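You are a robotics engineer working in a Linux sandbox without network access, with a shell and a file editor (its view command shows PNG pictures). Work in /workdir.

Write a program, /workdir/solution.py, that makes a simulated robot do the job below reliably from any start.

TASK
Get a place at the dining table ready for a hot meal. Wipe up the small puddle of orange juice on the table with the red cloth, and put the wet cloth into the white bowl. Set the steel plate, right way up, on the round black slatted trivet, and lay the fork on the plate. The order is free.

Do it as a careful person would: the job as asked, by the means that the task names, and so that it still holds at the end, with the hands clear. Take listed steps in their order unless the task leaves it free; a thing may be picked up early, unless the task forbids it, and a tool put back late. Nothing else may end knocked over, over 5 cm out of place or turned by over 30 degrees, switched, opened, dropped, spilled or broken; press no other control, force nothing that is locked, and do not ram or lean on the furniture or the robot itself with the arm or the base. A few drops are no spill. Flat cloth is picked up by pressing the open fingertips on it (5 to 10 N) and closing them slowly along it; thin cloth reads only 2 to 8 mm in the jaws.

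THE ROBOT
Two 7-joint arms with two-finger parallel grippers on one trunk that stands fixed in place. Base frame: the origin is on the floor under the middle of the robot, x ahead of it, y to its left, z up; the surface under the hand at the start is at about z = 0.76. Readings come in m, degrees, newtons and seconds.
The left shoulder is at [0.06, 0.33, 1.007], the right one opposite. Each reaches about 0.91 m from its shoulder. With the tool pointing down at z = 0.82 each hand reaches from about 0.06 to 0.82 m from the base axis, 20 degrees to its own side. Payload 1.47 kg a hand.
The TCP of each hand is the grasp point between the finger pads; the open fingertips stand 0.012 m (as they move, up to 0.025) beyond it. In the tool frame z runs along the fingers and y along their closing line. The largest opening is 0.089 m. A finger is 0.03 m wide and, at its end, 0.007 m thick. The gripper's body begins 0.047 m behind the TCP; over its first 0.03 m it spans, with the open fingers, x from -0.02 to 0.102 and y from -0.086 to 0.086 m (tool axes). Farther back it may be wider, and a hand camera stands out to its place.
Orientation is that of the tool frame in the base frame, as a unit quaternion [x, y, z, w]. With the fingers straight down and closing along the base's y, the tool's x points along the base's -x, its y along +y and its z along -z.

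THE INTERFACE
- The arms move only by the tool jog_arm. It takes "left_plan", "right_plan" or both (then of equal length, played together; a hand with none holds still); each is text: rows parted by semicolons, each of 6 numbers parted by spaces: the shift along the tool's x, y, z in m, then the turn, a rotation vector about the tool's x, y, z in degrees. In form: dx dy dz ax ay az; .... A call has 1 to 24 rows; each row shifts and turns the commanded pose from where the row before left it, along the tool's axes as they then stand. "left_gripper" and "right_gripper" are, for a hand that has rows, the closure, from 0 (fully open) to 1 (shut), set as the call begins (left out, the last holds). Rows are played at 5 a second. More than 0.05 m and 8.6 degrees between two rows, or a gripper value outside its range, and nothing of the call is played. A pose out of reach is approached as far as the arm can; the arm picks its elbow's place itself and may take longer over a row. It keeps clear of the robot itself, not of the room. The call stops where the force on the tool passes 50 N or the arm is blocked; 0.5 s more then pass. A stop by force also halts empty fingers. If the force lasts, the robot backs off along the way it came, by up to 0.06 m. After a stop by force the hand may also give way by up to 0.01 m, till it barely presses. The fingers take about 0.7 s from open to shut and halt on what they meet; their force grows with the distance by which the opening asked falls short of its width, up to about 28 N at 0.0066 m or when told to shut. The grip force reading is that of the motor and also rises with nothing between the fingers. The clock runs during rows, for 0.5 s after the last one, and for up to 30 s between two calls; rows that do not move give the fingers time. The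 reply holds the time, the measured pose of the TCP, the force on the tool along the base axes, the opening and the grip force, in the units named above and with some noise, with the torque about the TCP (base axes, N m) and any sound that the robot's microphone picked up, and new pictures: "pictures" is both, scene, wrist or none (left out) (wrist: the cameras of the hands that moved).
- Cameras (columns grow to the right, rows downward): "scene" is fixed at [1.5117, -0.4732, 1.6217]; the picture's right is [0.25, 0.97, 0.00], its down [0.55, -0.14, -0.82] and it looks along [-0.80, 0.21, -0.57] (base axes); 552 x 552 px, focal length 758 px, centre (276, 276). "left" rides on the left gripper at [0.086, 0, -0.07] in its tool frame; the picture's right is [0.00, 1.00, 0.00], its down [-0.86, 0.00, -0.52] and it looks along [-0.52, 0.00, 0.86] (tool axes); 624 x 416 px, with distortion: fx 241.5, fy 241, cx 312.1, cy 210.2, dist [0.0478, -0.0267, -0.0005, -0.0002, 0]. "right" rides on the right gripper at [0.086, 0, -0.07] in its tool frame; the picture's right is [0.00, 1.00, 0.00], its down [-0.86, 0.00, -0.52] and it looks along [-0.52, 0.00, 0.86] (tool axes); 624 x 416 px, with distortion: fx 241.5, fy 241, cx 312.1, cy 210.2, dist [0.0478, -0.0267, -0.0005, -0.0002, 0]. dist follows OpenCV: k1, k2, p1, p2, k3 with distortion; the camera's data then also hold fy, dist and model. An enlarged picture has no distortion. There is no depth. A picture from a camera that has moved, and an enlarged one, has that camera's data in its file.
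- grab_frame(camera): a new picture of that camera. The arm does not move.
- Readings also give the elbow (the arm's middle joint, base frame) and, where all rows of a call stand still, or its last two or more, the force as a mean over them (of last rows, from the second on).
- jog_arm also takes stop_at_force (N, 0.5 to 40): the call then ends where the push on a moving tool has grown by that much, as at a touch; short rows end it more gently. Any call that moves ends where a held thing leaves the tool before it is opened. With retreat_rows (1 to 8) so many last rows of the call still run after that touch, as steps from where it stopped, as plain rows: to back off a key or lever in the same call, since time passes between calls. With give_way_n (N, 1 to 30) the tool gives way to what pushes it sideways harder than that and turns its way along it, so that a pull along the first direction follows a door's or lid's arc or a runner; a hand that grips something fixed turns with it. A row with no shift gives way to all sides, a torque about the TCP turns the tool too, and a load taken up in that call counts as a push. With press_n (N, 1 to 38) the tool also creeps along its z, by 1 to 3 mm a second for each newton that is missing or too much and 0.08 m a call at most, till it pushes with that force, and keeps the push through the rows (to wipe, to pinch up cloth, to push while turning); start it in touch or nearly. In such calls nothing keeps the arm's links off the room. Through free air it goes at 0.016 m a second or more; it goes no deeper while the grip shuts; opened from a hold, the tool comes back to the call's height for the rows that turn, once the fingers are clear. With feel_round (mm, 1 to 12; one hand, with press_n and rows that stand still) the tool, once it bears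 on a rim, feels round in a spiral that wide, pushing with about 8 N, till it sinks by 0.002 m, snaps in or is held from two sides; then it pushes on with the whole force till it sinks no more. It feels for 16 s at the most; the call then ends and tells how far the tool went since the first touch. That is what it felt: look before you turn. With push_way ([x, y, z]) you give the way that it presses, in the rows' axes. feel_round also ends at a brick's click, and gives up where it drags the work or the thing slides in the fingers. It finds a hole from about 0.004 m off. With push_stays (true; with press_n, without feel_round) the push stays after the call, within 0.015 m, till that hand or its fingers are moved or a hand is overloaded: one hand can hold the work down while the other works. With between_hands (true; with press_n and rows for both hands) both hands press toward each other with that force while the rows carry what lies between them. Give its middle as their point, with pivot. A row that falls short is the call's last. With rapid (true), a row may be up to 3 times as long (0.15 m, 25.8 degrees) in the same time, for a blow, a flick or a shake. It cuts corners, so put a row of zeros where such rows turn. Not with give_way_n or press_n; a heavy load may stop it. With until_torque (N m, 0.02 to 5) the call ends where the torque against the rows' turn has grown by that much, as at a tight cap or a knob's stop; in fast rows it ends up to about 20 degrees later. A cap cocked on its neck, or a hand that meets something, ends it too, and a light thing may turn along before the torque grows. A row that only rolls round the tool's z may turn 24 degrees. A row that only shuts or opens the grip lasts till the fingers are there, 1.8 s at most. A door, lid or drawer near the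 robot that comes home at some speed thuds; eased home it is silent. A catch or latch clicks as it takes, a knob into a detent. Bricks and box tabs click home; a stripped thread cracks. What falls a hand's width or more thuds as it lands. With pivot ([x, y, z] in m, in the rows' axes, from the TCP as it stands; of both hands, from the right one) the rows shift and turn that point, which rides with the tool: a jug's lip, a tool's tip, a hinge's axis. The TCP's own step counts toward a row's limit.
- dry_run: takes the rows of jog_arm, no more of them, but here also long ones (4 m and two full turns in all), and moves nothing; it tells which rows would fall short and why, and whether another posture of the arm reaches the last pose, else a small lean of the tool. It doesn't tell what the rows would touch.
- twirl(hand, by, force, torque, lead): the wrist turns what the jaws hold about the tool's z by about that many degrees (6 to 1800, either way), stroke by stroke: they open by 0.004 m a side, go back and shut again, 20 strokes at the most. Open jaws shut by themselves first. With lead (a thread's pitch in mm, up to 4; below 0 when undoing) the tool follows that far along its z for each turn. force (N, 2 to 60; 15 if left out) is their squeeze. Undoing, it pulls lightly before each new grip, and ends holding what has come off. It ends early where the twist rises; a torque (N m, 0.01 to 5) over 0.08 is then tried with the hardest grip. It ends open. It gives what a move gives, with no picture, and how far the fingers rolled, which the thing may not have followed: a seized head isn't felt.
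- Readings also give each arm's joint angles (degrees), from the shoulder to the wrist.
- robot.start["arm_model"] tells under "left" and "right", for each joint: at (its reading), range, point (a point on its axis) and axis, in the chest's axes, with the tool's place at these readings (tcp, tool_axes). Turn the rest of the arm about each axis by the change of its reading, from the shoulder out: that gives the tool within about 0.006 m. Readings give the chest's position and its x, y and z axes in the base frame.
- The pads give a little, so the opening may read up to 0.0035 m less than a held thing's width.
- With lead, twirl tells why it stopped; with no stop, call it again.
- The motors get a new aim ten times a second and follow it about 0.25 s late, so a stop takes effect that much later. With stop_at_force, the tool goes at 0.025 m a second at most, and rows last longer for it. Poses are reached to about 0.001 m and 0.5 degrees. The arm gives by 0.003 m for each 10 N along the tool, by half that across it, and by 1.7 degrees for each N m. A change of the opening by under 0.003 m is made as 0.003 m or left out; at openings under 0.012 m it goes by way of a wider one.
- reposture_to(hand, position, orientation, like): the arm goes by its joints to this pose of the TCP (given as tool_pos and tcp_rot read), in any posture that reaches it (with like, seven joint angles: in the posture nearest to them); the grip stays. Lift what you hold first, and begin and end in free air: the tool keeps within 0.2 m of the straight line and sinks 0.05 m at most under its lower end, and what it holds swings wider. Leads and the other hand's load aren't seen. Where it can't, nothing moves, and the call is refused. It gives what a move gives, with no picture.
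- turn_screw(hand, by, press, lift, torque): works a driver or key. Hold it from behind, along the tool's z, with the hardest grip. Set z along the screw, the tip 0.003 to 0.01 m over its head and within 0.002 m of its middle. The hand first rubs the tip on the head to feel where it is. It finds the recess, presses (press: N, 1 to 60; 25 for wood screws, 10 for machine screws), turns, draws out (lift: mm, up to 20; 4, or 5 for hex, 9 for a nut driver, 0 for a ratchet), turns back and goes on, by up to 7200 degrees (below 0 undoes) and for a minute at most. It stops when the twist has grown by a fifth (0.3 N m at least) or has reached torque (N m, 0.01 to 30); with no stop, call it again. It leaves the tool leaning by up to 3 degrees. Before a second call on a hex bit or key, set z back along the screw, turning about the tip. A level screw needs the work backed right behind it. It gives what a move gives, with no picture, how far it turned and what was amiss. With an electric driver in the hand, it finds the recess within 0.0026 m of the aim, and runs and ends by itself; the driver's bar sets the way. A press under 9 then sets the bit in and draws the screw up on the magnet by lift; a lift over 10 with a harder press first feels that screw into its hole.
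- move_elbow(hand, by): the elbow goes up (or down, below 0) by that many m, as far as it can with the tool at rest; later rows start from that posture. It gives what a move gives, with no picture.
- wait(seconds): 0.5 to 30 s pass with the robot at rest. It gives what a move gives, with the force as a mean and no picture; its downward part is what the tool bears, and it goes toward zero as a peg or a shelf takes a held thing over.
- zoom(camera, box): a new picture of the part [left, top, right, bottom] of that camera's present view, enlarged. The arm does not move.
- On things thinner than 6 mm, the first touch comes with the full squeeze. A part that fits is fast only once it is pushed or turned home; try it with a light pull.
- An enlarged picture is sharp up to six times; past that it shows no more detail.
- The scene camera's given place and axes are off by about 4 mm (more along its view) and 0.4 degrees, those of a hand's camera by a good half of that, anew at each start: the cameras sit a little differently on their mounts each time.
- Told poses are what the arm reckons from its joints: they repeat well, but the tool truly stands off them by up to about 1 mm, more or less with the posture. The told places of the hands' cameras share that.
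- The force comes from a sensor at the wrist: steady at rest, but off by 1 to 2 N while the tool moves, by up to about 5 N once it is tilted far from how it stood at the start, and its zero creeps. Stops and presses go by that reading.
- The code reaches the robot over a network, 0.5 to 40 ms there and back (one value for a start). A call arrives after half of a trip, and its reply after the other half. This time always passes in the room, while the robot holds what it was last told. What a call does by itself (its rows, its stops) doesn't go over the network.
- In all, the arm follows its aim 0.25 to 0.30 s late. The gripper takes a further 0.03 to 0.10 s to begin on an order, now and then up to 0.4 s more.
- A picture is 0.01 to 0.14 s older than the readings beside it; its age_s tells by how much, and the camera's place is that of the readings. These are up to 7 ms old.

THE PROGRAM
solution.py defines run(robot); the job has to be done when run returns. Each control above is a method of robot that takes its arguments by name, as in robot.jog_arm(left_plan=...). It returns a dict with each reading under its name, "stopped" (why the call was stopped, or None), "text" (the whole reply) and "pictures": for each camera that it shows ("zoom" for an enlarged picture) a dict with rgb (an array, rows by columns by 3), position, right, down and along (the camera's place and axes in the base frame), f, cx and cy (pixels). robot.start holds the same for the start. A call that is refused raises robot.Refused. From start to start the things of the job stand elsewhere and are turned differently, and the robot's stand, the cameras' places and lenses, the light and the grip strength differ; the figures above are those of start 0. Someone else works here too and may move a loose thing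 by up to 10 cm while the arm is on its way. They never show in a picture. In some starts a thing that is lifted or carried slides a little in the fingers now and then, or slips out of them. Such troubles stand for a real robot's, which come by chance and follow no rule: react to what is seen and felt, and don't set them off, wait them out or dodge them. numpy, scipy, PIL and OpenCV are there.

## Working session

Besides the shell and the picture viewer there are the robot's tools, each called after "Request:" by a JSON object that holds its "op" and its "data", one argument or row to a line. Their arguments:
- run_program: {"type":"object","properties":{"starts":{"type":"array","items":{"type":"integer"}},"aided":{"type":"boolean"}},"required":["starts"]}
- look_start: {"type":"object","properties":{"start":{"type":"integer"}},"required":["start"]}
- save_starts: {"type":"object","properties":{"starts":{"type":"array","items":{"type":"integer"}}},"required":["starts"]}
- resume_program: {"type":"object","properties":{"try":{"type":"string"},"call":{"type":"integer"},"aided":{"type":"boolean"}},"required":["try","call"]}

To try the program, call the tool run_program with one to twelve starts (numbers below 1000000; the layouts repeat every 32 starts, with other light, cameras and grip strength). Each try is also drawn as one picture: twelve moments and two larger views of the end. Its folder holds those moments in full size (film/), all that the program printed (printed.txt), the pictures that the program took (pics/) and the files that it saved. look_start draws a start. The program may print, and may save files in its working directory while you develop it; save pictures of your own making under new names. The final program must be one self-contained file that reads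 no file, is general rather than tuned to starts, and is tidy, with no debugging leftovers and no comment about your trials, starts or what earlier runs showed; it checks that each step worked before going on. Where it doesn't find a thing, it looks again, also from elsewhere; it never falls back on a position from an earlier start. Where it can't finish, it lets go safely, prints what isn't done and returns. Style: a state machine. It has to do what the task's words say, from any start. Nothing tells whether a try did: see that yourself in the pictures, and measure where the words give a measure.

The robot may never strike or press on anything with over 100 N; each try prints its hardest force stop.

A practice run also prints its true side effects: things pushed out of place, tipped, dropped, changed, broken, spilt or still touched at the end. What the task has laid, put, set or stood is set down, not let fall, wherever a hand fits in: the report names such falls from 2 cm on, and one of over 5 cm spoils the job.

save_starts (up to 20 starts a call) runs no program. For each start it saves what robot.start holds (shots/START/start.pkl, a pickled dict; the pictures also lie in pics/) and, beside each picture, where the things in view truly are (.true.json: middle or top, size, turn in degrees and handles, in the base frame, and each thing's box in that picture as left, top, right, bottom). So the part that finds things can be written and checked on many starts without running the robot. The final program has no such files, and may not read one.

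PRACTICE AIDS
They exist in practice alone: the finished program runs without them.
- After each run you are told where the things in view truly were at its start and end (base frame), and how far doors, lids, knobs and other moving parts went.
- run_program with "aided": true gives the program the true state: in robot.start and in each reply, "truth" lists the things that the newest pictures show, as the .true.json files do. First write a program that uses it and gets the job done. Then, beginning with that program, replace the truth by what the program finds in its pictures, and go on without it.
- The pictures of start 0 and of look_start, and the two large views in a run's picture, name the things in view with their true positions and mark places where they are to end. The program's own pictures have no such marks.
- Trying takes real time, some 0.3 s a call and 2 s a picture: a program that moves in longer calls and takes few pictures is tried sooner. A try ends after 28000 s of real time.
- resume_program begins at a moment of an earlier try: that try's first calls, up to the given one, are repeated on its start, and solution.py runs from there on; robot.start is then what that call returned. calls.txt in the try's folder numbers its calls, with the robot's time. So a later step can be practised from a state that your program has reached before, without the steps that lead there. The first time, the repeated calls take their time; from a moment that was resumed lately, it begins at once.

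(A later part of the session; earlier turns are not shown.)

Request:
{"op": "run_program", "data": {
  "starts": [7,5,12,28,13,22,30,1],
  "aided": true
}}

```text
start 7: the program ran to its end; ended at 164 s after 149 calls; force stops 0; side effects: none; picture: runs/026_start7/film.png
truly, at the start (base frame, m): red cloth middle [0.908, -0.101, 0.773], its own corners [[0.857, 0.03, 0.763], [0.831, -0.119, 0.766], [0.851, -0.193, 0.783], [0.966, 0.001, 0.781]], 51% lying open; cereal bowl middle [0.65, -0.24, 0.794], turned -90.0 degrees; steel plate middle [0.413, -0.126, 0.774], turned -132.0 degrees; trivet middle [0.37, 0.22, 0.769], turned -90.0 degrees; fork middle [0.572, 0.168, 0.771], turned -13.0 degrees; lid middle [0.749, 0.324, 0.771], turned -44.0 degrees
truly, at the end (base frame, m): red cloth middle [0.648, -0.249, 0.804], its own corners [[0.658, -0.195, 0.786], [0.599, -0.226, 0.812], [0.621, -0.311, 0.835], [0.657, -0.238, 0.776]], 19% lying open; cereal bowl middle [0.65, -0.24, 0.794], turned -90.0 degrees; steel plate middle [0.371, 0.212, 0.792], turned -133.0 degrees; trivet middle [0.37, 0.22, 0.769], turned -90.0 degrees; fork middle [0.363, 0.215, 0.805], turned -13.0 degrees
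   0.0 s  survey
   8.6 s  take_plate
  26.1 s  set_plate
   FAULT p_off
          dropped on purpose
  32.3 s  let_go
  35.0 s  survey
  41.1 s  take_plate
  58.2 s  set_plate
  67.0 s  survey
  71.4 s  take_fork
  89.0 s  lay_fork
  97.3 s  survey
 102.6 s  take_cloth
 122.8 s  wipe
 140.0 s  stow_cloth
 149.9 s  survey
 160.0 s  finish
The place is ready.

start 5: the program ran to its end; ended at 185 s after 148 calls; force stops 0; side effects: none; picture: runs/026_start5/film.png
truly, at the start (base frame, m): red cloth middle [0.677, -0.536, 0.773], its own corners [[0.733, -0.408, 0.763], [0.609, -0.495, 0.766], [0.572, -0.561, 0.783], [0.79, -0.505, 0.781]], 51% lying open; cereal bowl middle [0.396, -0.452, 0.794], turned -135.0 degrees; steel plate middle [0.347, -0.12, 0.774], turned -135.0 degrees; trivet middle [0.523, 0.071, 0.769], turned -135.0 degrees; fork middle [0.526, -0.16, 0.771], turned -139.0 degrees; spoon middle [0.531, -0.708, 0.768], turned 45.0 degrees
truly, at the end (base frame, m): red cloth middle [0.394, -0.439, 0.804], its own corners [[0.374, -0.407, 0.787], [0.342, -0.432, 0.826], [0.352, -0.431, 0.786], [0.424, -0.39, 0.84]], 19% lying open; cereal bowl middle [0.396, -0.452, 0.794], turned -135.0 degrees; steel plate middle [0.527, 0.082, 0.792], turned -135.0 degrees; trivet middle [0.523, 0.071, 0.769], turned -135.0 degrees; fork middle [0.542, 0.096, 0.801], turned -139.0 degrees
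   0.0 s  survey
   8.9 s  take_plate
  33.0 s  set_plate
   FAULT p_off
          dropped on purpose
  38.4 s  let_go
  41.2 s  survey
  49.6 s  take_plate
  70.2 s  set_plate
  80.1 s  survey
  86.2 s  take_fork
 103.3 s  lay_fork
 111.8 s  survey
 118.7 s  take_cloth
 143.5 s  wipe
 161.3 s  stow_cloth
 171.7 s  survey
 181.3 s  finish
The place is ready.

start 12: the program ran to its end; ended at 169 s after 150 calls; force stops 0; side effects: none; picture: runs/026_start12/film.png
truly, at the start (base frame, m): red cloth middle [0.908, -0.151, 0.773], its own corners [[0.857, -0.02, 0.763], [0.831, -0.169, 0.766], [0.851, -0.242, 0.783], [0.966, -0.049, 0.781]], 51% lying open; cereal bowl middle [0.65, -0.29, 0.794], turned -90.0 degrees; steel plate middle [0.396, -0.166, 0.774], turned 10.0 degrees; trivet middle [0.37, 0.17, 0.769], turned -90.0 degrees; fork middle [0.726, 0.062, 0.771], turned 4.0 degrees; lid middle [0.749, 0.274, 0.771], turned -44.0 degrees
truly, at the end (base frame, m): red cloth middle [0.65, -0.293, 0.8], its own corners [[0.635, -0.243, 0.788], [0.589, -0.284, 0.817], [0.603, -0.304, 0.796], [0.655, -0.272, 0.775]], 18% lying open; cereal bowl middle [0.65, -0.29, 0.794], turned -90.0 degrees; steel plate middle [0.368, 0.173, 0.792], turned 11.0 degrees; trivet middle [0.37, 0.17, 0.769], turned -90.0 degrees; fork middle [0.369, 0.181, 0.805], turned -85.0 degrees
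   0.0 s  survey
   8.2 s  take_plate
  25.9 s  set_plate
   FAULT p_8
          dropped on purpose
  31.9 s  let_go
  34.6 s  survey
  39.5 s  take_plate
  56.9 s  set_plate
  65.5 s  survey
  70.3 s  take_fork
  91.8 s  lay_fork
 101.3 s  survey
 106.8 s  take_cloth
 128.0 s  wipe
 145.2 s  stow_cloth
 155.3 s  survey
 165.1 s  finish
The place is ready.

start 28: the program ran to its end; ended at 204 s after 171 calls; force stops 0; side effects: none; picture: runs/026_start28/film.png
truly, at the start (base frame, m): red cloth middle [0.677, -0.536, 0.773], its own corners [[0.733, -0.408, 0.763], [0.609, -0.495, 0.766], [0.572, -0.561, 0.783], [0.79, -0.505, 0.781]], 51% lying open; cereal bowl middle [0.396, -0.452, 0.794], turned -135.0 degrees; steel plate middle [0.303, -0.217, 0.774], turned 75.0 degrees; trivet middle [0.523, 0.071, 0.769], turned -135.0 degrees; fork middle [0.743, -0.281, 0.771], turned 126.0 degrees; spoon middle [0.531, -0.708, 0.768], turned 45.0 degrees
truly, at the end (base frame, m): red cloth middle [0.398, -0.438, 0.804], its own corners [[0.373, -0.407, 0.79], [0.346, -0.422, 0.801], [0.354, -0.436, 0.783], [0.408, -0.387, 0.822]], 18% lying open; cereal bowl middle [0.396, -0.452, 0.794], turned -135.0 degrees; steel plate middle [0.524, 0.072, 0.792], turned 76.0 degrees; trivet middle [0.523, 0.071, 0.769], turned -135.0 degrees; fork middle [0.542, 0.081, 0.801], turned -161.0 degrees
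   0.0 s  survey
  10.9 s  take_plate
  29.5 s  set_plate
   FAULT p_8
          the right arm fell short of its aim
  32.1 s  let_go
  37.8 s  survey
  42.8 s  take_plate
  60.2 s  set_plate
  70.2 s  survey
  77.2 s  take_fork
          the fork is no longer where it was
  90.7 s  let_go
  94.3 s  survey
 100.8 s  take_fork
 127.7 s  lay_fork
 136.3 s  survey
 142.2 s  take_cloth
 162.2 s  wipe
 179.9 s  stow_cloth
 190.1 s  survey
 199.8 s  finish
The place is ready.

start 13: the program ran to its end; ended at 186 s after 152 calls; force stops 0; side effects: none; picture: runs/026_start13/film.png
truly, at the start (base frame, m): red cloth middle [0.908, -0.151, 0.773], its own corners [[0.857, -0.02, 0.763], [0.831, -0.169, 0.766], [0.851, -0.243, 0.783], [0.966, -0.049, 0.781]], 51% lying open; cereal bowl middle [0.65, -0.29, 0.794], turned -90.0 degrees; steel plate middle [0.423, -0.149, 0.774], turned -144.0 degrees; trivet middle [0.37, 0.17, 0.769], turned -90.0 degrees; fork middle [0.584, 0.103, 0.771], turned -164.0 degrees; lid middle [0.749, 0.274, 0.771], turned -44.0 degrees
truly, at the end (base frame, m): red cloth middle [0.65, -0.299, 0.808], its own corners [[0.62, -0.246, 0.792], [0.592, -0.301, 0.798], [0.621, -0.287, 0.797], [0.647, -0.28, 0.774]], 16% lying open; cereal bowl middle [0.65, -0.29, 0.794], turned -90.0 degrees; steel plate middle [0.372, 0.176, 0.792], turned -144.0 degrees; trivet middle [0.37, 0.17, 0.769], turned -90.0 degrees; fork middle [0.39, 0.18, 0.801], turned -164.0 degrees
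   0.0 s  survey
   8.8 s  take_plate
  29.8 s  set_plate
   FAULT p_3
          dropped on purpose
  36.3 s  let_go
  39.0 s  survey
  46.6 s  take_plate
  64.3 s  set_plate
  75.2 s  survey
  81.3 s  take_fork
 103.3 s  lay_fork
 111.8 s  survey
 117.2 s  take_cloth
 144.3 s  wipe
 161.8 s  stow_cloth
 171.7 s  survey
 181.5 s  finish
The place is ready.

start 22: the program ran to its end; ended at 195 s after 173 calls; force stops 0; side effects: none; picture: runs/026_start22/film.png
truly, at the start (base frame, m): red cloth middle [0.908, -0.151, 0.773], its own corners [[0.857, -0.02, 0.763], [0.831, -0.169, 0.766], [0.851, -0.242, 0.783], [0.966, -0.049, 0.781]], 51% lying open; cereal bowl middle [0.65, -0.29, 0.794], turned -90.0 degrees; steel plate middle [0.387, -0.145, 0.774], turned 9.0 degrees; trivet middle [0.37, 0.17, 0.769], turned -90.0 degrees; fork middle [0.73, 0.117, 0.771], turned -22.0 degrees
truly, at the end (base frame, m): red cloth middle [0.647, -0.294, 0.801], its own corners [[0.633, -0.246, 0.784], [0.591, -0.288, 0.82], [0.617, -0.365, 0.841], [0.648, -0.278, 0.775]], 19% lying open; cereal bowl middle [0.65, -0.29, 0.794], turned -90.0 degrees; steel plate middle [0.375, 0.172, 0.792], turned 5.0 degrees; trivet middle [0.37, 0.17, 0.769], turned -90.0 degrees; fork middle [0.364, 0.156, 0.801], turned 62.0 degrees
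   0.0 s  survey
   6.9 s  take_plate
  24.1 s  set_plate
   FAULT p_near
          dropped on purpose
  29.0 s  let_go
  31.6 s  survey
  37.3 s  take_plate
  54.8 s  set_plate
  65.0 s  survey
  71.3 s  take_fork
          the fork is not in the grip (0.0000 m)
  87.9 s  let_go
  90.5 s  survey
  95.4 s  take_fork
 115.4 s  lay_fork
 124.4 s  survey
 131.6 s  take_cloth
 152.8 s  wipe
 170.6 s  stow_cloth
 180.2 s  survey
 190.6 s  finish
The place is ready.

start 30: the program ran to its end; ended at 208 s after 174 calls; force stops 0; side effects: none; picture: runs/026_start30/film.png
truly, at the start (base frame, m): red cloth middle [0.677, -0.536, 0.773], its own corners [[0.733, -0.408, 0.763], [0.609, -0.495, 0.766], [0.572, -0.561, 0.783], [0.79, -0.505, 0.781]], 51% lying open; cereal bowl middle [0.396, -0.452, 0.794], turned -135.0 degrees; steel plate middle [0.306, -0.201, 0.774], turned -35.0 degrees; trivet middle [0.523, 0.071, 0.769], turned -135.0 degrees; fork middle [0.54, -0.231, 0.771], turned 34.0 degrees; spoon middle [0.531, -0.708, 0.768], turned 45.0 degrees
truly, at the end (base frame, m): red cloth middle [0.395, -0.438, 0.806], its own corners [[0.361, -0.426, 0.782], [0.341, -0.463, 0.804], [0.365, -0.415, 0.794], [0.404, -0.396, 0.807]], 19% lying open; cereal bowl middle [0.396, -0.452, 0.794], turned -135.0 degrees; steel plate middle [0.528, 0.082, 0.792], turned -40.0 degrees; trivet middle [0.523, 0.071, 0.769], turned -135.0 degrees; fork middle [0.513, 0.07, 0.801], turned 34.0 degrees
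   0.0 s  survey
   9.5 s  take_plate
  29.4 s  set_plate
   FAULT p_half
          the right arm fell short of its aim
  30.6 s  let_go
  36.0 s  survey
  41.8 s  take_plate
  65.3 s  set_plate
  78.2 s  survey
  86.3 s  take_fork
          the fork is not in the grip (0.0000 m)
 100.2 s  let_go
 103.0 s  survey
 108.2 s  take_fork
 127.0 s  lay_fork
 135.8 s  survey
 142.2 s  take_cloth
 166.6 s  wipe
 183.8 s  stow_cloth
 193.4 s  survey
 203.6 s  finish
The place is ready.

start 1: the program ran to its end; ended at 165 s after 149 calls; force stops 0; side effects: none; picture: runs/026_start1/film.png
truly, at the start (base frame, m): red cloth middle [0.908, -0.151, 0.773], its own corners [[0.857, -0.02, 0.763], [0.831, -0.169, 0.766], [0.851, -0.242, 0.783], [0.966, -0.049, 0.781]], 51% lying open; cereal bowl middle [0.65, -0.29, 0.794], turned -90.0 degrees; steel plate middle [0.405, -0.147, 0.774], turned 127.0 degrees; trivet middle [0.37, 0.17, 0.769], turned -90.0 degrees; fork middle [0.653, 0.099, 0.771], turned 170.0 degrees
truly, at the end (base frame, m): red cloth middle [0.649, -0.292, 0.8], its own corners [[0.628, -0.245, 0.788], [0.589, -0.286, 0.813], [0.617, -0.365, 0.842], [0.652, -0.277, 0.775]], 20% lying open; cereal bowl middle [0.65, -0.29, 0.794], turned -90.0 degrees; steel plate middle [0.375, 0.174, 0.792], turned 127.0 degrees; trivet middle [0.37, 0.17, 0.769], turned -90.0 degrees; fork middle [0.38, 0.156, 0.801], turned 110.0 degrees
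   0.0 s  survey
   6.7 s  take_plate
  24.2 s  set_plate
   FAULT p_half
          dropped on purpose
  29.6 s  let_go
  32.3 s  survey
  38.8 s  take_plate
  55.9 s  set_plate
  66.0 s  survey
  70.1 s  take_fork
  89.0 s  lay_fork
  97.4 s  survey
 102.0 s  take_cloth
 123.3 s  wipe
 141.2 s  stow_cloth
 151.0 s  survey
 160.7 s  finish
The place is ready.
```

```bash
cd /workdir && ls && ls src dev && wc -l src/*.py && cat dev/build.sh && cat dev/log.sh
```

```text
dev
log.txt
pics
runs
shots
solution.py
src
start0
dev:
aid.py
build.sh
common.py
ed.py
ends.py
exp1.py
exp2.py
fault.py
faults.py
geo.py
kin.py
last.sh
last_fault.py
lib0.py
log.sh
m.png
m2.png
mont.py
o.png
seed.sh
sheet.py
sheet2.py
sheet_0.png
sheet_12.png
sheet_18.png
sheet_6.png
src_v2
src_v3
t1.py
t10.py
t11.py
t12.pkl
t12.py
t13.py
t14.py
t15.py
t16.py
t17.py
t18.pkl
t18.py
t18b.py
t19.pkl
t19.py
t2.py
t20.py
t21.py
t3.py
t4.py
t5.py
t6.py
t7.py
t8.py
t9.py
tab.py
v1.py
w.png

src:
a_head.py
b_vision.py
c_outline.py
d_fork.py
e_robot.py
f_scene.py
g_plan.py
h_job.py
z_debug.py
  203 src/a_head.py
  248 src/b_vision.py
  101 src/c_outline.py
  132 src/d_fork.py
  224 src/e_robot.py
  216 src/f_scene.py
  234 src/g_plan.py
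  307 src/h_job.py
   28 src/z_debug.py
 1693 total
cd /workdir; cat src/*.py > solution.py
# usage: log.sh run-prefix [grep pattern] [width]
for d in /workdir/runs/$1*; do echo "== $(basename $d)"; grep -E "${2:-.}" $( [ -f $d/log.txt ] && echo $d/log.txt || echo $d/printed.txt ) | sed -E 's/ +/ /g; s/np.float64//g; s/array//g; s/the commanded pose.*//' | cut -c1-${3:-200}; done
```

```bash
cd /workdir && cat src/a_head.py src/b_vision.py src/c_outline.py
```

```text
"""Get a place at the dining table ready for a hot meal.

The steel plate goes on the trivet and the fork on the plate; the puddle is wiped up with
the red cloth, which then goes into the bowl.  A state machine runs these steps.  Each step
looks just before it acts and again afterwards, and is repeated if it has not worked.
Lengths are in metres, in the robot's base frame; angles are in degrees unless noted.
"""
import copy
from collections import Counter, namedtuple
from contextlib import suppress
from itertools import product

import cv2
import numpy as np
from scipy import ndimage, signal
from scipy.spatial.transform import Rotation as Rot

UP = np.array([0.0, 0.0, 1.0])
SIDES = ("right", "left")
TABLE = 0.76
WORK_AREA = ((0.15, -0.80), (1.15, 0.50))
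FULL_OPENING = 0.0887
EMPTY_GRIP = 0.0015
TRAVEL_HEIGHT = TABLE + 0.30                # above the chair backs
# How far the upper arm may dip and swing outward; the left one has a chair back to clear.
SHOULDER_LIMITS = {"right": (85, 175), "left": (54, 38)}

# "contrast" is the step in brightness at the rim; the trivet's tells it from a shadow.
Round = namedtuple("Round", "name radius height contrast")
PLATE = Round("plate", 0.115, 0.026, 0.02)
TRIVET = Round("trivet", 0.090, 0.017, 0.075)
BOWL = Round("bowl", 0.074, 0.067, 0.02)
PLATE_FOOT = 0.072
FORK_HALF = 0.0975


class StepFailed(Exception):
    """A step cannot go on from here; the state machine decides what comes next."""


# ---------------------------------------------------------------- geometry

def unit(v):
    v = np.asarray(v, float)
    return v / np.linalg.norm(v)


def at(xy, z):
    return np.array([xy[0], xy[1], z], float)


def heading(angle):
    """The level unit vector at this angle from the base's x."""
    return np.array([np.cos(np.radians(angle)), np.sin(np.radians(angle)), 0.0])


def bearing(v):
    return np.degrees(np.arctan2(v[1], v[0]))


def gap(a, b):
    """Distance between two points as seen from above."""
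    return float(np.hypot(a[0] - b[0], a[1] - b[1]))


def turn(axis, angle):
    return Rot.from_rotvec(unit(axis) * np.radians(angle)).as_matrix()


def turned(pose, pivot, rotation):
    p, R = pose
    return pivot + rotation @ (p - pivot), rotation @ R


def moved(pose, by):
    return pose[0] + by, pose[1]


def tool_axes(along, camera_side):
    """The tool frame whose fingers point `along`, with the camera toward `camera_side`."""
    z = unit(along)
    x = unit(camera_side - z * (z @ camera_side))
    return np.column_stack([x, np.cross(z, x), z])


def between(start, end, step, turn_step):
    """Evenly spaced poses that lead from one pose (left out) to another."""
    (p0, R0), (p1, R1) = start, end
    swing = Rot.from_matrix(R0.T @ R1).as_rotvec()
    n = int(np.ceil(max(np.linalg.norm(p1 - p0) / step,
                        np.degrees(np.linalg.norm(swing)) / turn_step, 1.0)))
    return [(p0 + (p1 - p0) * i / n, R0 @ Rot.from_rotvec(swing * i / n).as_matrix())
            for i in range(1, n + 1)]


# ---------------------------------------------------------------- the robot's shape

def tip_reach(opening):
    """How far the fingertips stand beyond the TCP; they swing on a 55 mm link."""
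    return float(np.sqrt(0.055 ** 2 - (opening / 2 - 0.0089) ** 2)) - 0.030


def finger_balls(opening):
    """The fingers as balls (x, y, z, radius) in the tool frame."""
    y, tip = opening / 2, tip_reach(opening)
    return np.array([(x, s * (y + 0.005), tip - back, 0.009)
                     for s in (-1, 1) for x in (-0.008, 0.008)
                     for back in (0.008, 0.020, 0.032, 0.044)])


def gripper_balls(opening):
    """Finger links and housing as balls in the tool frame."""
    y, tip = opening / 2, tip_reach(opening)
    links = [(x, s * (y + out), tip - back, r) for s in (-1, 1) for x in (-0.008, 0.008)
             for out, back, r in ((0.014, 0.046, 0.014), (0.022, 0.060, 0.015),
                                  (0.034, 0.074, 0.016))]
    return np.array(links + [(0, -0.025, -0.088, 0.043), (0, 0.025, -0.088, 0.043),
                             (-0.015, 0, -0.12, 0.05)])


CAMERA_BALLS = np.array([(0.090, 0, -0.076, 0.028), (0.06, 0, -0.11, 0.02)])
CAMERA_PLACE = np.array([0.086, 0.0, -0.07])


def placed(balls, p, R):
    return np.column_stack([p + balls[:, :3] @ R.T, balls[:, 3]])


class Kinematics:
    """One arm's joint model, in the base frame; joint angles are in radians."""

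    def __init__(self, start, side):
        model = start["arm_model"][side]
        origin, chest = np.array(start["chest position"]), np.array(start["chest axes"])
        self.zero = np.radians(model["at"])
        self.low, self.high = np.radians(model["range"]).T
        self.points = origin + np.array(model["point"]) @ chest
        self.axes = np.array([unit(a) for a in np.array(model["axis"]) @ chest])
        self.tcp = origin + np.array(model["tcp"]) @ chest
        self.tool = Rot.from_matrix((np.array(model["tool_axes"]) @ chest).T).as_matrix()
        self.shoulder = self.points[0]
        self.cross = np.array([np.cross(np.eye(3), a) for a in self.axes])

    def forward(self, q):
        """TCP position and axes, and each joint's point and axis."""
        d = (q - self.zero)[:, None, None]
        turns = np.eye(3) + np.sin(d) * self.cross + (1 - np.cos(d)) * (self.cross @ self.cross)
        R, t = np.eye(3), np.zeros(3)
        points, axes = np.empty((7, 3)), np.empty((7, 3))
        for i in range(7):
            points[i], axes[i] = R @ self.points[i] + t, R @ self.axes[i]
            R = R @ turns[i]
            t = points[i] - R @ self.points[i]
        return R @ self.tcp + t, R @ self.tool, points, axes

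    def solve(self, p, R, q, steps=25):
        """The posture near q that reaches the pose, or None."""
        for _ in range(steps):
            p0, R0, points, axes = self.forward(q)
            error = np.r_[p - p0, 0.3 * Rot.from_matrix(R @ R0.T).as_rotvec()]
            size = np.linalg.norm(error)
            if size < 5e-4:
                return q
            J = np.vstack([np.cross(axes, p0 - points).T, 0.3 * axes.T])
            step = J.T @ np.linalg.solve(J @ J.T + (1e-5 + 0.02 * size) * np.eye(6), error)
            q = q + step * min(1.0, 0.5 / np.abs(step).max())
        return None

    def margin(self, q):
        """Degrees left to the nearest joint limit, or to a stretched elbow."""
        return np.degrees(min((q - self.low).min(), (self.high - q).min(), q[3] - 0.5))

    def posture(self, p, R):
        """An elbow-up posture for the pose that is clear of the joint limits, or None."""
        wrist = p - 0.2 * R[:, 2] - self.shoulder
        reach = np.hypot(wrist[0], wrist[1])
        if np.linalg.norm(wrist) > 0.74:
            return None
        q = np.array([np.arctan2(wrist[1], wrist[0]) * self.axes[0][2], 2.2 * reach - 0.75,
                      0.0, 2.9 - 2.5 * reach, 0.0, 1.0, 0.0])
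        _, R0, _, axes = self.forward(q)
        roll = Rot.from_matrix(R @ R0.T).as_quat(canonical=True)
        q[6] = 2 * np.arctan2(roll[:3] @ axes[6], roll[3])
        q = self.solve(p, R, q, steps=40)
        if q is None:
            return None
        q = (q + np.pi) % (2 * np.pi) - np.pi
        return q if self.margin(q) > 10 else None

    def link_balls(self, q):
        """The arm from the wrist back to the shoulder as balls in the base frame."""
        _, R, points, _ = self.forward(q)
        chain = [points[6], points[6] - 0.097 * R[:, 2], points[5], points[3], self.shoulder]
        return np.array([(*(a + (b - a) * t), 0.058) for a, b in zip(chain, chain[1:])
                         for t in np.linspace(0, 1, 2 + int(np.linalg.norm(b - a) / 0.07))])

    def stand_balls(self):
        return np.array([(*(self.shoulder - UP * drop), 0.07) for drop in (0, 0.08, 0.16, 0.24)])

    def balls(self, q, opening, with_camera=True):
        p, R = self.forward(q)[:2]
        hand = [finger_balls(opening), gripper_balls(opening)] + [CAMERA_BALLS] * with_camera
        return np.vstack([placed(np.vstack(hand), p, R), self.link_balls(q), self.stand_balls()])

# ---------------------------------------------------------------- pictures

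class View:
    """A picture with its camera's data and the parts of the robot that may hide things."""

    def __init__(self, picture, camera, robot_balls):
        self.data, self.camera = picture, camera
        self.balls, self.discs = robot_balls, []
        self.position = np.array(picture["position"], float)
        self.axes = np.array([picture["right"], picture["down"], picture["along"]], float)
        self.rgb = np.asarray(picture["rgb"])[..., :3].astype(np.float32)
        points = Grid(*WORK_AREA, 0.008).points(TABLE)
        colours = self.sample(points)[self.sees(points)]
        if len(colours) < 30:
            colours = self.rgb.reshape(-1, 3)
        level = colours.min(axis=1)
        white = np.median(colours[level >= np.percentile(level, 60)], axis=0)
        self.rgb /= white + 1e-3
        self.trust = 0.4 if white.min() > 250 else 1.0      # overexposure hides pale things

    def project(self, points):
        """Pixel coordinates; points behind or far beside the camera come out negative."""
        c = self.data
        local = (np.asarray(points, float) - self.position) @ self.axes.T
        depth = np.maximum(local[..., 2], 1e-6)
        x, y = local[..., 0] / depth, local[..., 1] / depth
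        outside = x * x + y * y > 2.6
        x, y = np.where(outside, 0.0, x), np.where(outside, 0.0, y)
        if c.get("dist") is not None:
            k1, k2, p1, p2, k3 = c["dist"]
            r2 = x * x + y * y
            gain = 1 + r2 * (k1 + r2 * (k2 + r2 * k3))
            x, y = (x * gain + 2 * p1 * x * y + p2 * (r2 + 2 * x * x),
                    y * gain + 2 * p2 * x * y + p1 * (r2 + 2 * y * y))
        pixels = np.stack([c["cx"] + c["f"] * x, c["cy"] + c.get("fy", c["f"]) * y], axis=-1)
        return np.where(outside[..., None], -100.0, pixels)

    def sees(self, points):
        """Which points lie in the picture, with no part of the robot in front of them."""
        pixels = self.project(points)
        size = np.array(self.rgb.shape[1::-1])
        seen = ((pixels > 2) & (pixels < size - 2)).all(axis=-1)
        rays = np.asarray(points, float) - self.position
        lengths = np.linalg.norm(rays, axis=-1)
        for ball in self.balls:
            to_ball = ball[:3] - self.position
            tangent = to_ball @ to_ball - (1.08 * ball[3]) ** 2
            if tangent > 0:
                along = rays @ to_ball / lengths
                seen &= (along < np.sqrt(tangent)) | (along > lengths)
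        for centre, radius in self.discs:
            crossing = self.position + rays * (centre[2] - self.position[2]) / rays[..., 2:]
            seen &= np.linalg.norm(crossing - centre, axis=-1) > radius
        return seen

    def past(self, centre, radius):
        """The same view, minding that a level disc hides what is behind it."""
        view = copy.copy(self)
        view.discs = self.discs + [(centre, radius)]
        return view

    def sample(self, points, blur=0.0):
        """Colours at a 2-D array of points, scaled so that the table top is about 1."""
        rgb = cv2.GaussianBlur(self.rgb, (0, 0), blur) if blur > 0.5 else self.rgb
        pixels = (self.project(points) - 0.5).astype(np.float32)
        return cv2.remap(rgb, pixels[..., 0], pixels[..., 1], cv2.INTER_LINEAR,
                         borderMode=cv2.BORDER_REPLICATE)

    def edges(self, blur):
        """The picture's slopes of brightness, as two channels."""
        level = cv2.GaussianBlur(np.log(self.rgb.mean(axis=-1) + 0.1), (0, 0), blur)
        return np.dstack(np.gradient(level)[::-1]) * blur

    def pixel_size(self, point):
        return float(np.linalg.norm(point - self.position)) / self.data["f"]

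    def from_above(self, grid, z):
        """The picture laid out on a level plane: its colours, and which cells are seen."""
        points = grid.points(z)
        middle = points[grid.shape[0] // 2, grid.shape[1] // 2]
        rgb = self.sample(points, 0.4 * grid.cell / self.pixel_size(middle))
        coarse = self.sees(points[::3, ::3]).astype(np.uint8)
        seen = cv2.resize(coarse, grid.shape[::-1], interpolation=cv2.INTER_NEAREST)
        return rgb, cv2.erode(seen, np.ones((3, 3), np.uint8)) > 0


class Grid:
    """Square cells over a part of the table; rows run along x and columns along y."""

    def __init__(self, low, high, cell):
        self.low, self.cell = np.array(low, float), cell
        self.shape = tuple(int(n) for n in np.ceil((np.array(high) - self.low) / cell))

    @classmethod
    def around(cls, point, reach, cell):
        return cls(np.array(point[:2]) - reach, np.array(point[:2]) + reach, cell)

    def place(self, cells):
        return self.low + np.asarray(cells) * self.cell

    def cells(self, points):
        cells = np.round((np.asarray(points)[:, :2] - self.low) / self.cell).astype(int)
        return np.clip(cells, 0, np.array(self.shape) - 1)

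    def mask(self, points):
        mask = np.zeros(self.shape, bool)
        mask[tuple(self.cells(points).T)] = True
        return mask

    def points(self, z):
        xy = self.place(np.moveaxis(np.indices(self.shape), 0, -1))
        return np.dstack([xy, np.full(self.shape, z)])

    def distance(self, point):
        return np.linalg.norm(self.points(0.0)[..., :2] - point[:2], axis=-1)

    def disc(self, radius):
        n = 2 * max(1, int(round(radius / self.cell))) + 1
        return cv2.getStructuringElement(cv2.MORPH_ELLIPSE, (n, n))

    def grow(self, mask, by):
        return cv2.dilate(mask.astype(np.uint8), self.disc(by)) > 0

    def shrink(self, mask, by):
        return cv2.erode(mask.astype(np.uint8), self.disc(by)) > 0


def is_table(rgb):
    level = rgb.mean(axis=-1)
    return (level > 0.55) & (np.ptp(rgb, axis=-1) < 0.17 * level)


def is_red(rgb):
    r, g, b = np.moveaxis(rgb, -1, 0)
    return (r > 1.55 * g + 0.02) & (r > 1.55 * b + 0.02) & (g - b < 0.3 * (r - b))


def is_orange(rgb):
    r, g, b = np.moveaxis(rgb, -1, 0)
    return (r > 0.6) & (r - b > 0.2 * r) & (g - b > 0.25 * (r - b)) & (g - b < 0.75 * (r - b))


def patches(mask, grid, least_area):
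    """The connected parts of a mask that are at least this large, each as a mask."""
    count, labels, stats, _ = cv2.connectedComponentsWithStats(mask.astype(np.uint8))
    return [labels == i for i in range(1, count)
            if stats[i, cv2.CC_STAT_AREA] * grid.cell ** 2 >= least_area]


def share(mask, within):
    return float((mask & within).sum()) / max(int(within.sum()), 1)


# ---------------------------------------------------------------- finding round things

def summed(image, kernel):
    return signal.fftconvolve(image, kernel, mode="same")


def rim_evidence(rgb, seen, thing, cell):
    """For each cell: how much of a circle round it is an edge, and how much of it is seen."""
    level = cv2.GaussianBlur(np.log(rgb.mean(axis=-1) + 0.1), (0, 0), 0.8)
    slope = np.gradient(level, axis=0) + 1j * np.gradient(level, axis=1)
    edges = seen * slope ** 2 / (np.abs(slope) ** 2 + thing.contrast ** 2)
    n = int(thing.radius / cell) + 3
    spokes = np.add.outer(np.arange(-n, n + 1), 1j * np.arange(-n, n + 1))
    ring = np.exp(-0.5 * (np.abs(spokes) - thing.radius / cell) ** 2)
    ring /= ring.sum()
    match = summed(edges, ring * np.exp(-2j * np.angle(spokes))).real
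    return match, summed(seen.astype(float), ring)


def face_evidence(rgb, seen, thing, grid):
    """For each cell: how well the disc round it has the thing's shade."""
    level = rgb.mean(axis=-1)
    if thing is TRIVET:
        fits = (level < 0.45) & ~is_red(rgb)
    else:
        fits = (level > (0.6 if thing is BOWL else 0.36)) | is_red(rgb)
    disc = grid.disc(0.9 * thing.radius).astype(float)
    return summed(1.0 * (fits & seen), disc) / (summed(1.0 * seen, disc) + 0.02 * disc.sum())


def find_round(views, thing, lift=0.0, others=(), near=None, reach=0.14):
    """Where the views agree on a rim of the thing's size and height: (its centre, a score)."""
    z = TABLE + lift + thing.height
    grid = Grid(*WORK_AREA, 0.003) if near is None else Grid.around(near, reach + 0.13, 0.003)
    votes, weight = np.zeros(grid.shape), np.full(grid.shape, 0.3)
    for view in views:
        rgb, seen = view.from_above(grid, z)
        match, visible = rim_evidence(rgb, seen & ~grid.grow(is_red(rgb), 0.003), thing, grid.cell)
        vote = match * np.clip(face_evidence(rgb, seen, thing, grid) / 0.7, 0, 1)
        votes += view.trust * (0.8 * ndimage.maximum_filter(vote, size=5) + 0.2 * vote)
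        weight += view.trust * visible
    score = votes / weight
    for centre, radius in others:
        score[grid.distance(centre) < radius + 0.3 * thing.radius] = 0
    if near is not None:
        score[grid.distance(near) > reach] = 0
    best = np.unravel_index(np.argmax(score), grid.shape)
    return at(grid.place(best), z), float(score[best])


# ---------------------------------------------------------------- finding cloth and puddle

Patch = namedtuple("Patch", "centre points area")


def as_patch(mask, grid):
    points = grid.place(np.argwhere(mask))
    return Patch(points.mean(axis=0), points, len(points) * grid.cell ** 2)


def find_cloth(view, grid):
    """The largest red patch that lies on the table, or None."""
    rgb, seen = view.from_above(grid, TABLE + 0.012)
    red = grid.shrink(grid.grow(is_red(rgb) & seen, 0.005), 0.005)
    table, found = is_table(rgb), []
    for mask in patches(red, grid, 0.003):
        border = grid.grow(mask, 0.035) & ~grid.grow(mask, 0.015)
        if share(table, border & seen) > 0.5 and share(seen, border) > 0.35:
            found.append((as_patch(mask, grid), share(seen, border)))
    return max(found, key=lambda f: f[0].area, default=None)


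def find_juice(view, grid, least_area):
    """The smooth orange patches that have bare table round them."""
    rgb, seen = view.from_above(grid, TABLE)
    orange = is_orange(rgb) & seen
    table, found = is_table(rgb), []
    for mask in patches(grid.shrink(grid.grow(orange, 0.006), 0.006), grid, least_area):
        mask = ndimage.binary_fill_holes(mask)
        patch = as_patch(mask, grid)
        border = grid.grow(mask, 0.025) & ~grid.grow(mask, 0.010) & seen
        smooth = share(rgb[..., 0] > 0.6, mask) > 0.95
        if patch.area < 0.008 and smooth and share(table, border) > 0.7:
            found.append(patch)
    return found


def find_puddle(views):
    """The patch of juice that most views show, two at least; or None."""
    grid = Grid(*WORK_AREA, 0.002)
    found = [find_juice(view, grid, 0.0005) for view in views]
    rated = [(sum(any(gap(patch.centre, other.centre) < 0.03 for other in each) for each in found),
              patch.area, patch) for patch in sum(found, [])]
    return max((r for r in rated if r[0] >= 2), key=lambda r: r[:2], default=[None])[-1]


# ---------------------------------------------------------------- fitting outlines

def outline_match(view, outlines, blur):
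    """For chains of points: how much of each lies along edges, and how much is in view."""
    seen = view.sees(outlines[0])
    seen = (seen[1:] & seen[:-1]) / (len(seen) - 1.0)
    slopes = view.edges(max(0.8, blur / view.pixel_size(outlines[0, 0])))
    pixels = view.project(outlines) - 0.5
    middles = (0.5 * (pixels[:, 1:] + pixels[:, :-1])).astype(np.float32)
    links = np.diff(pixels[..., 0] + 1j * pixels[..., 1], axis=1)
    slope = cv2.remap(slopes, middles[..., 0], middles[..., 1], cv2.INTER_LINEAR)
    slope = (slope[..., 0] + 1j * slope[..., 1]) * np.conj(links) / (np.abs(links) + 1e-9)
    return (-(slope ** 2).real / (np.abs(slope) ** 2 + 0.03 ** 2)) @ seen, seen.sum()


def fit_outline(view, outline, trials, jitter):
    """Starting from trial parameters, those at which `outline` best meets edges, and a score."""
    random = np.random.default_rng(0)
    for blur in (0.0025, 0.0018, 0.0012, 0.0008):
        votes, seen = outline_match(view, outline(trials), blur)
        order = np.argsort(-votes)
        best, score = trials[order[0]], votes[order[0]] / (0.1 + seen)
        trials = np.repeat(trials[order[:20]], 50, axis=0)
        trials[1:] += jitter * random.normal(size=trials[1:].shape)
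        jitter = 0.5 * jitter
    return best, float(score)


def scattered(middle, spread, count):
    """Trial parameters round the middle ones, which come first."""
    offsets = np.random.default_rng(0).uniform(-1, 1, (count - 1, len(middle)))
    return np.vstack([middle, middle + spread * offsets])


def circle(radius, slope=(0.0, 0.0)):
    points = radius * np.array([heading(angle) for angle in range(0, 361, 5)])
    points[:, 2] = points[:, :2] @ slope
    return points


def consensus(views, outline, trials, jitter):
    """The mean of what each view fits, and of its score.

    The cameras disagree by some millimetres, so each is fitted alone.  Clear, near and
    steep views count most.
    """
    fits, weights = [np.r_[trials[0], 0.0]], [1e-6]
    first = outline(trials[:1])[0]
    for view in views:
        seen, ray = view.sees(first).mean(), first.mean(axis=0) - view.position
        if seen > 0.3:
            fits.append(np.r_[fit_outline(view, outline, trials, jitter)])
            weights.append((fits[-1][-1] * seen * unit(ray)[2] / (0.4 + np.linalg.norm(ray))) ** 2)
    mean = np.average(fits, axis=0, weights=weights)
    return mean[:-1], mean[-1]


def fit_rim(views, centre, rim):
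    """The centre of a rim near the given one."""
    spread = np.array([0.018, 0.018, 0.0])
    return consensus(views, lambda centres: centres[:, None] + rim,
                     scattered(centre, spread, 1500), spread / 9)[0]


def settle_plate(views, rough, trivet):
    """The centre and slope of the plate's rim: on the table, on the trivet, or tipped on both."""
    if trivet is None or gap(rough, trivet) > 0.25:
        return at(rough, TABLE + PLATE.height), np.zeros(2)
    grid = Grid.around(rough, 0.06, 0.002)
    places = grid.points(0.0).reshape(-1, 3)[:, :2]
    toward = trivet[:2] - places
    apart = np.linalg.norm(toward, axis=1) + 1e-6
    tipped = TRIVET.height / (np.maximum(apart, 0.07) - TRIVET.radius + PLATE_FOOT)
    rests = (((apart < 0.11) * TRIVET.height, 0.0 * apart, (apart < 0.11) | (apart > 0.15)),
             (tipped * PLATE_FOOT, tipped, (apart > 0.07) & (apart < 0.17)))
    rim, fits = circle(PLATE.radius), []
    for lift, tilt, possible in rests:
        centres = np.column_stack([places, TABLE + PLATE.height + lift])
        slopes = (tilt / apart)[:, None] * toward
        rims = centres[:, None] + rim + (slopes @ rim[:, :2].T)[..., None] * UP
        votes = [outline_match(view, rims, 0.002)[0].reshape(grid.shape) for view in views]
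        total = sum(0.8 * ndimage.maximum_filter(v, size=7) + 0.2 * v for v in votes)
        best = np.argmax(total.ravel() * possible)
        fits.append((total.flat[best] * possible[best], centres[best], slopes[best]))
    return max(fits, key=lambda fit: fit[0])[1:]


def fit_held_plate(views, centre, out):
    """The centre that a held plate would have if it were level, and how far its far side hangs."""
    rim = circle(PLATE.radius)
    beyond = PLATE.radius - rim @ out

    def outlines(trials):
        tilt = np.radians(trials[:, 3:])[..., None]
        return trials[:, None, :3] + rim + beyond[:, None] * ((1 - np.cos(tilt)) * out - np.sin(tilt) * UP)

    trials = scattered(np.r_[centre, 8.0], np.array([0.03, 0.03, 0.003, 20.0]), 8000)
    best, score = consensus(views, outlines, trials, np.array([0.003, 0.003, 0.001, 1.5]))
    return best[:3], best[3], score
```

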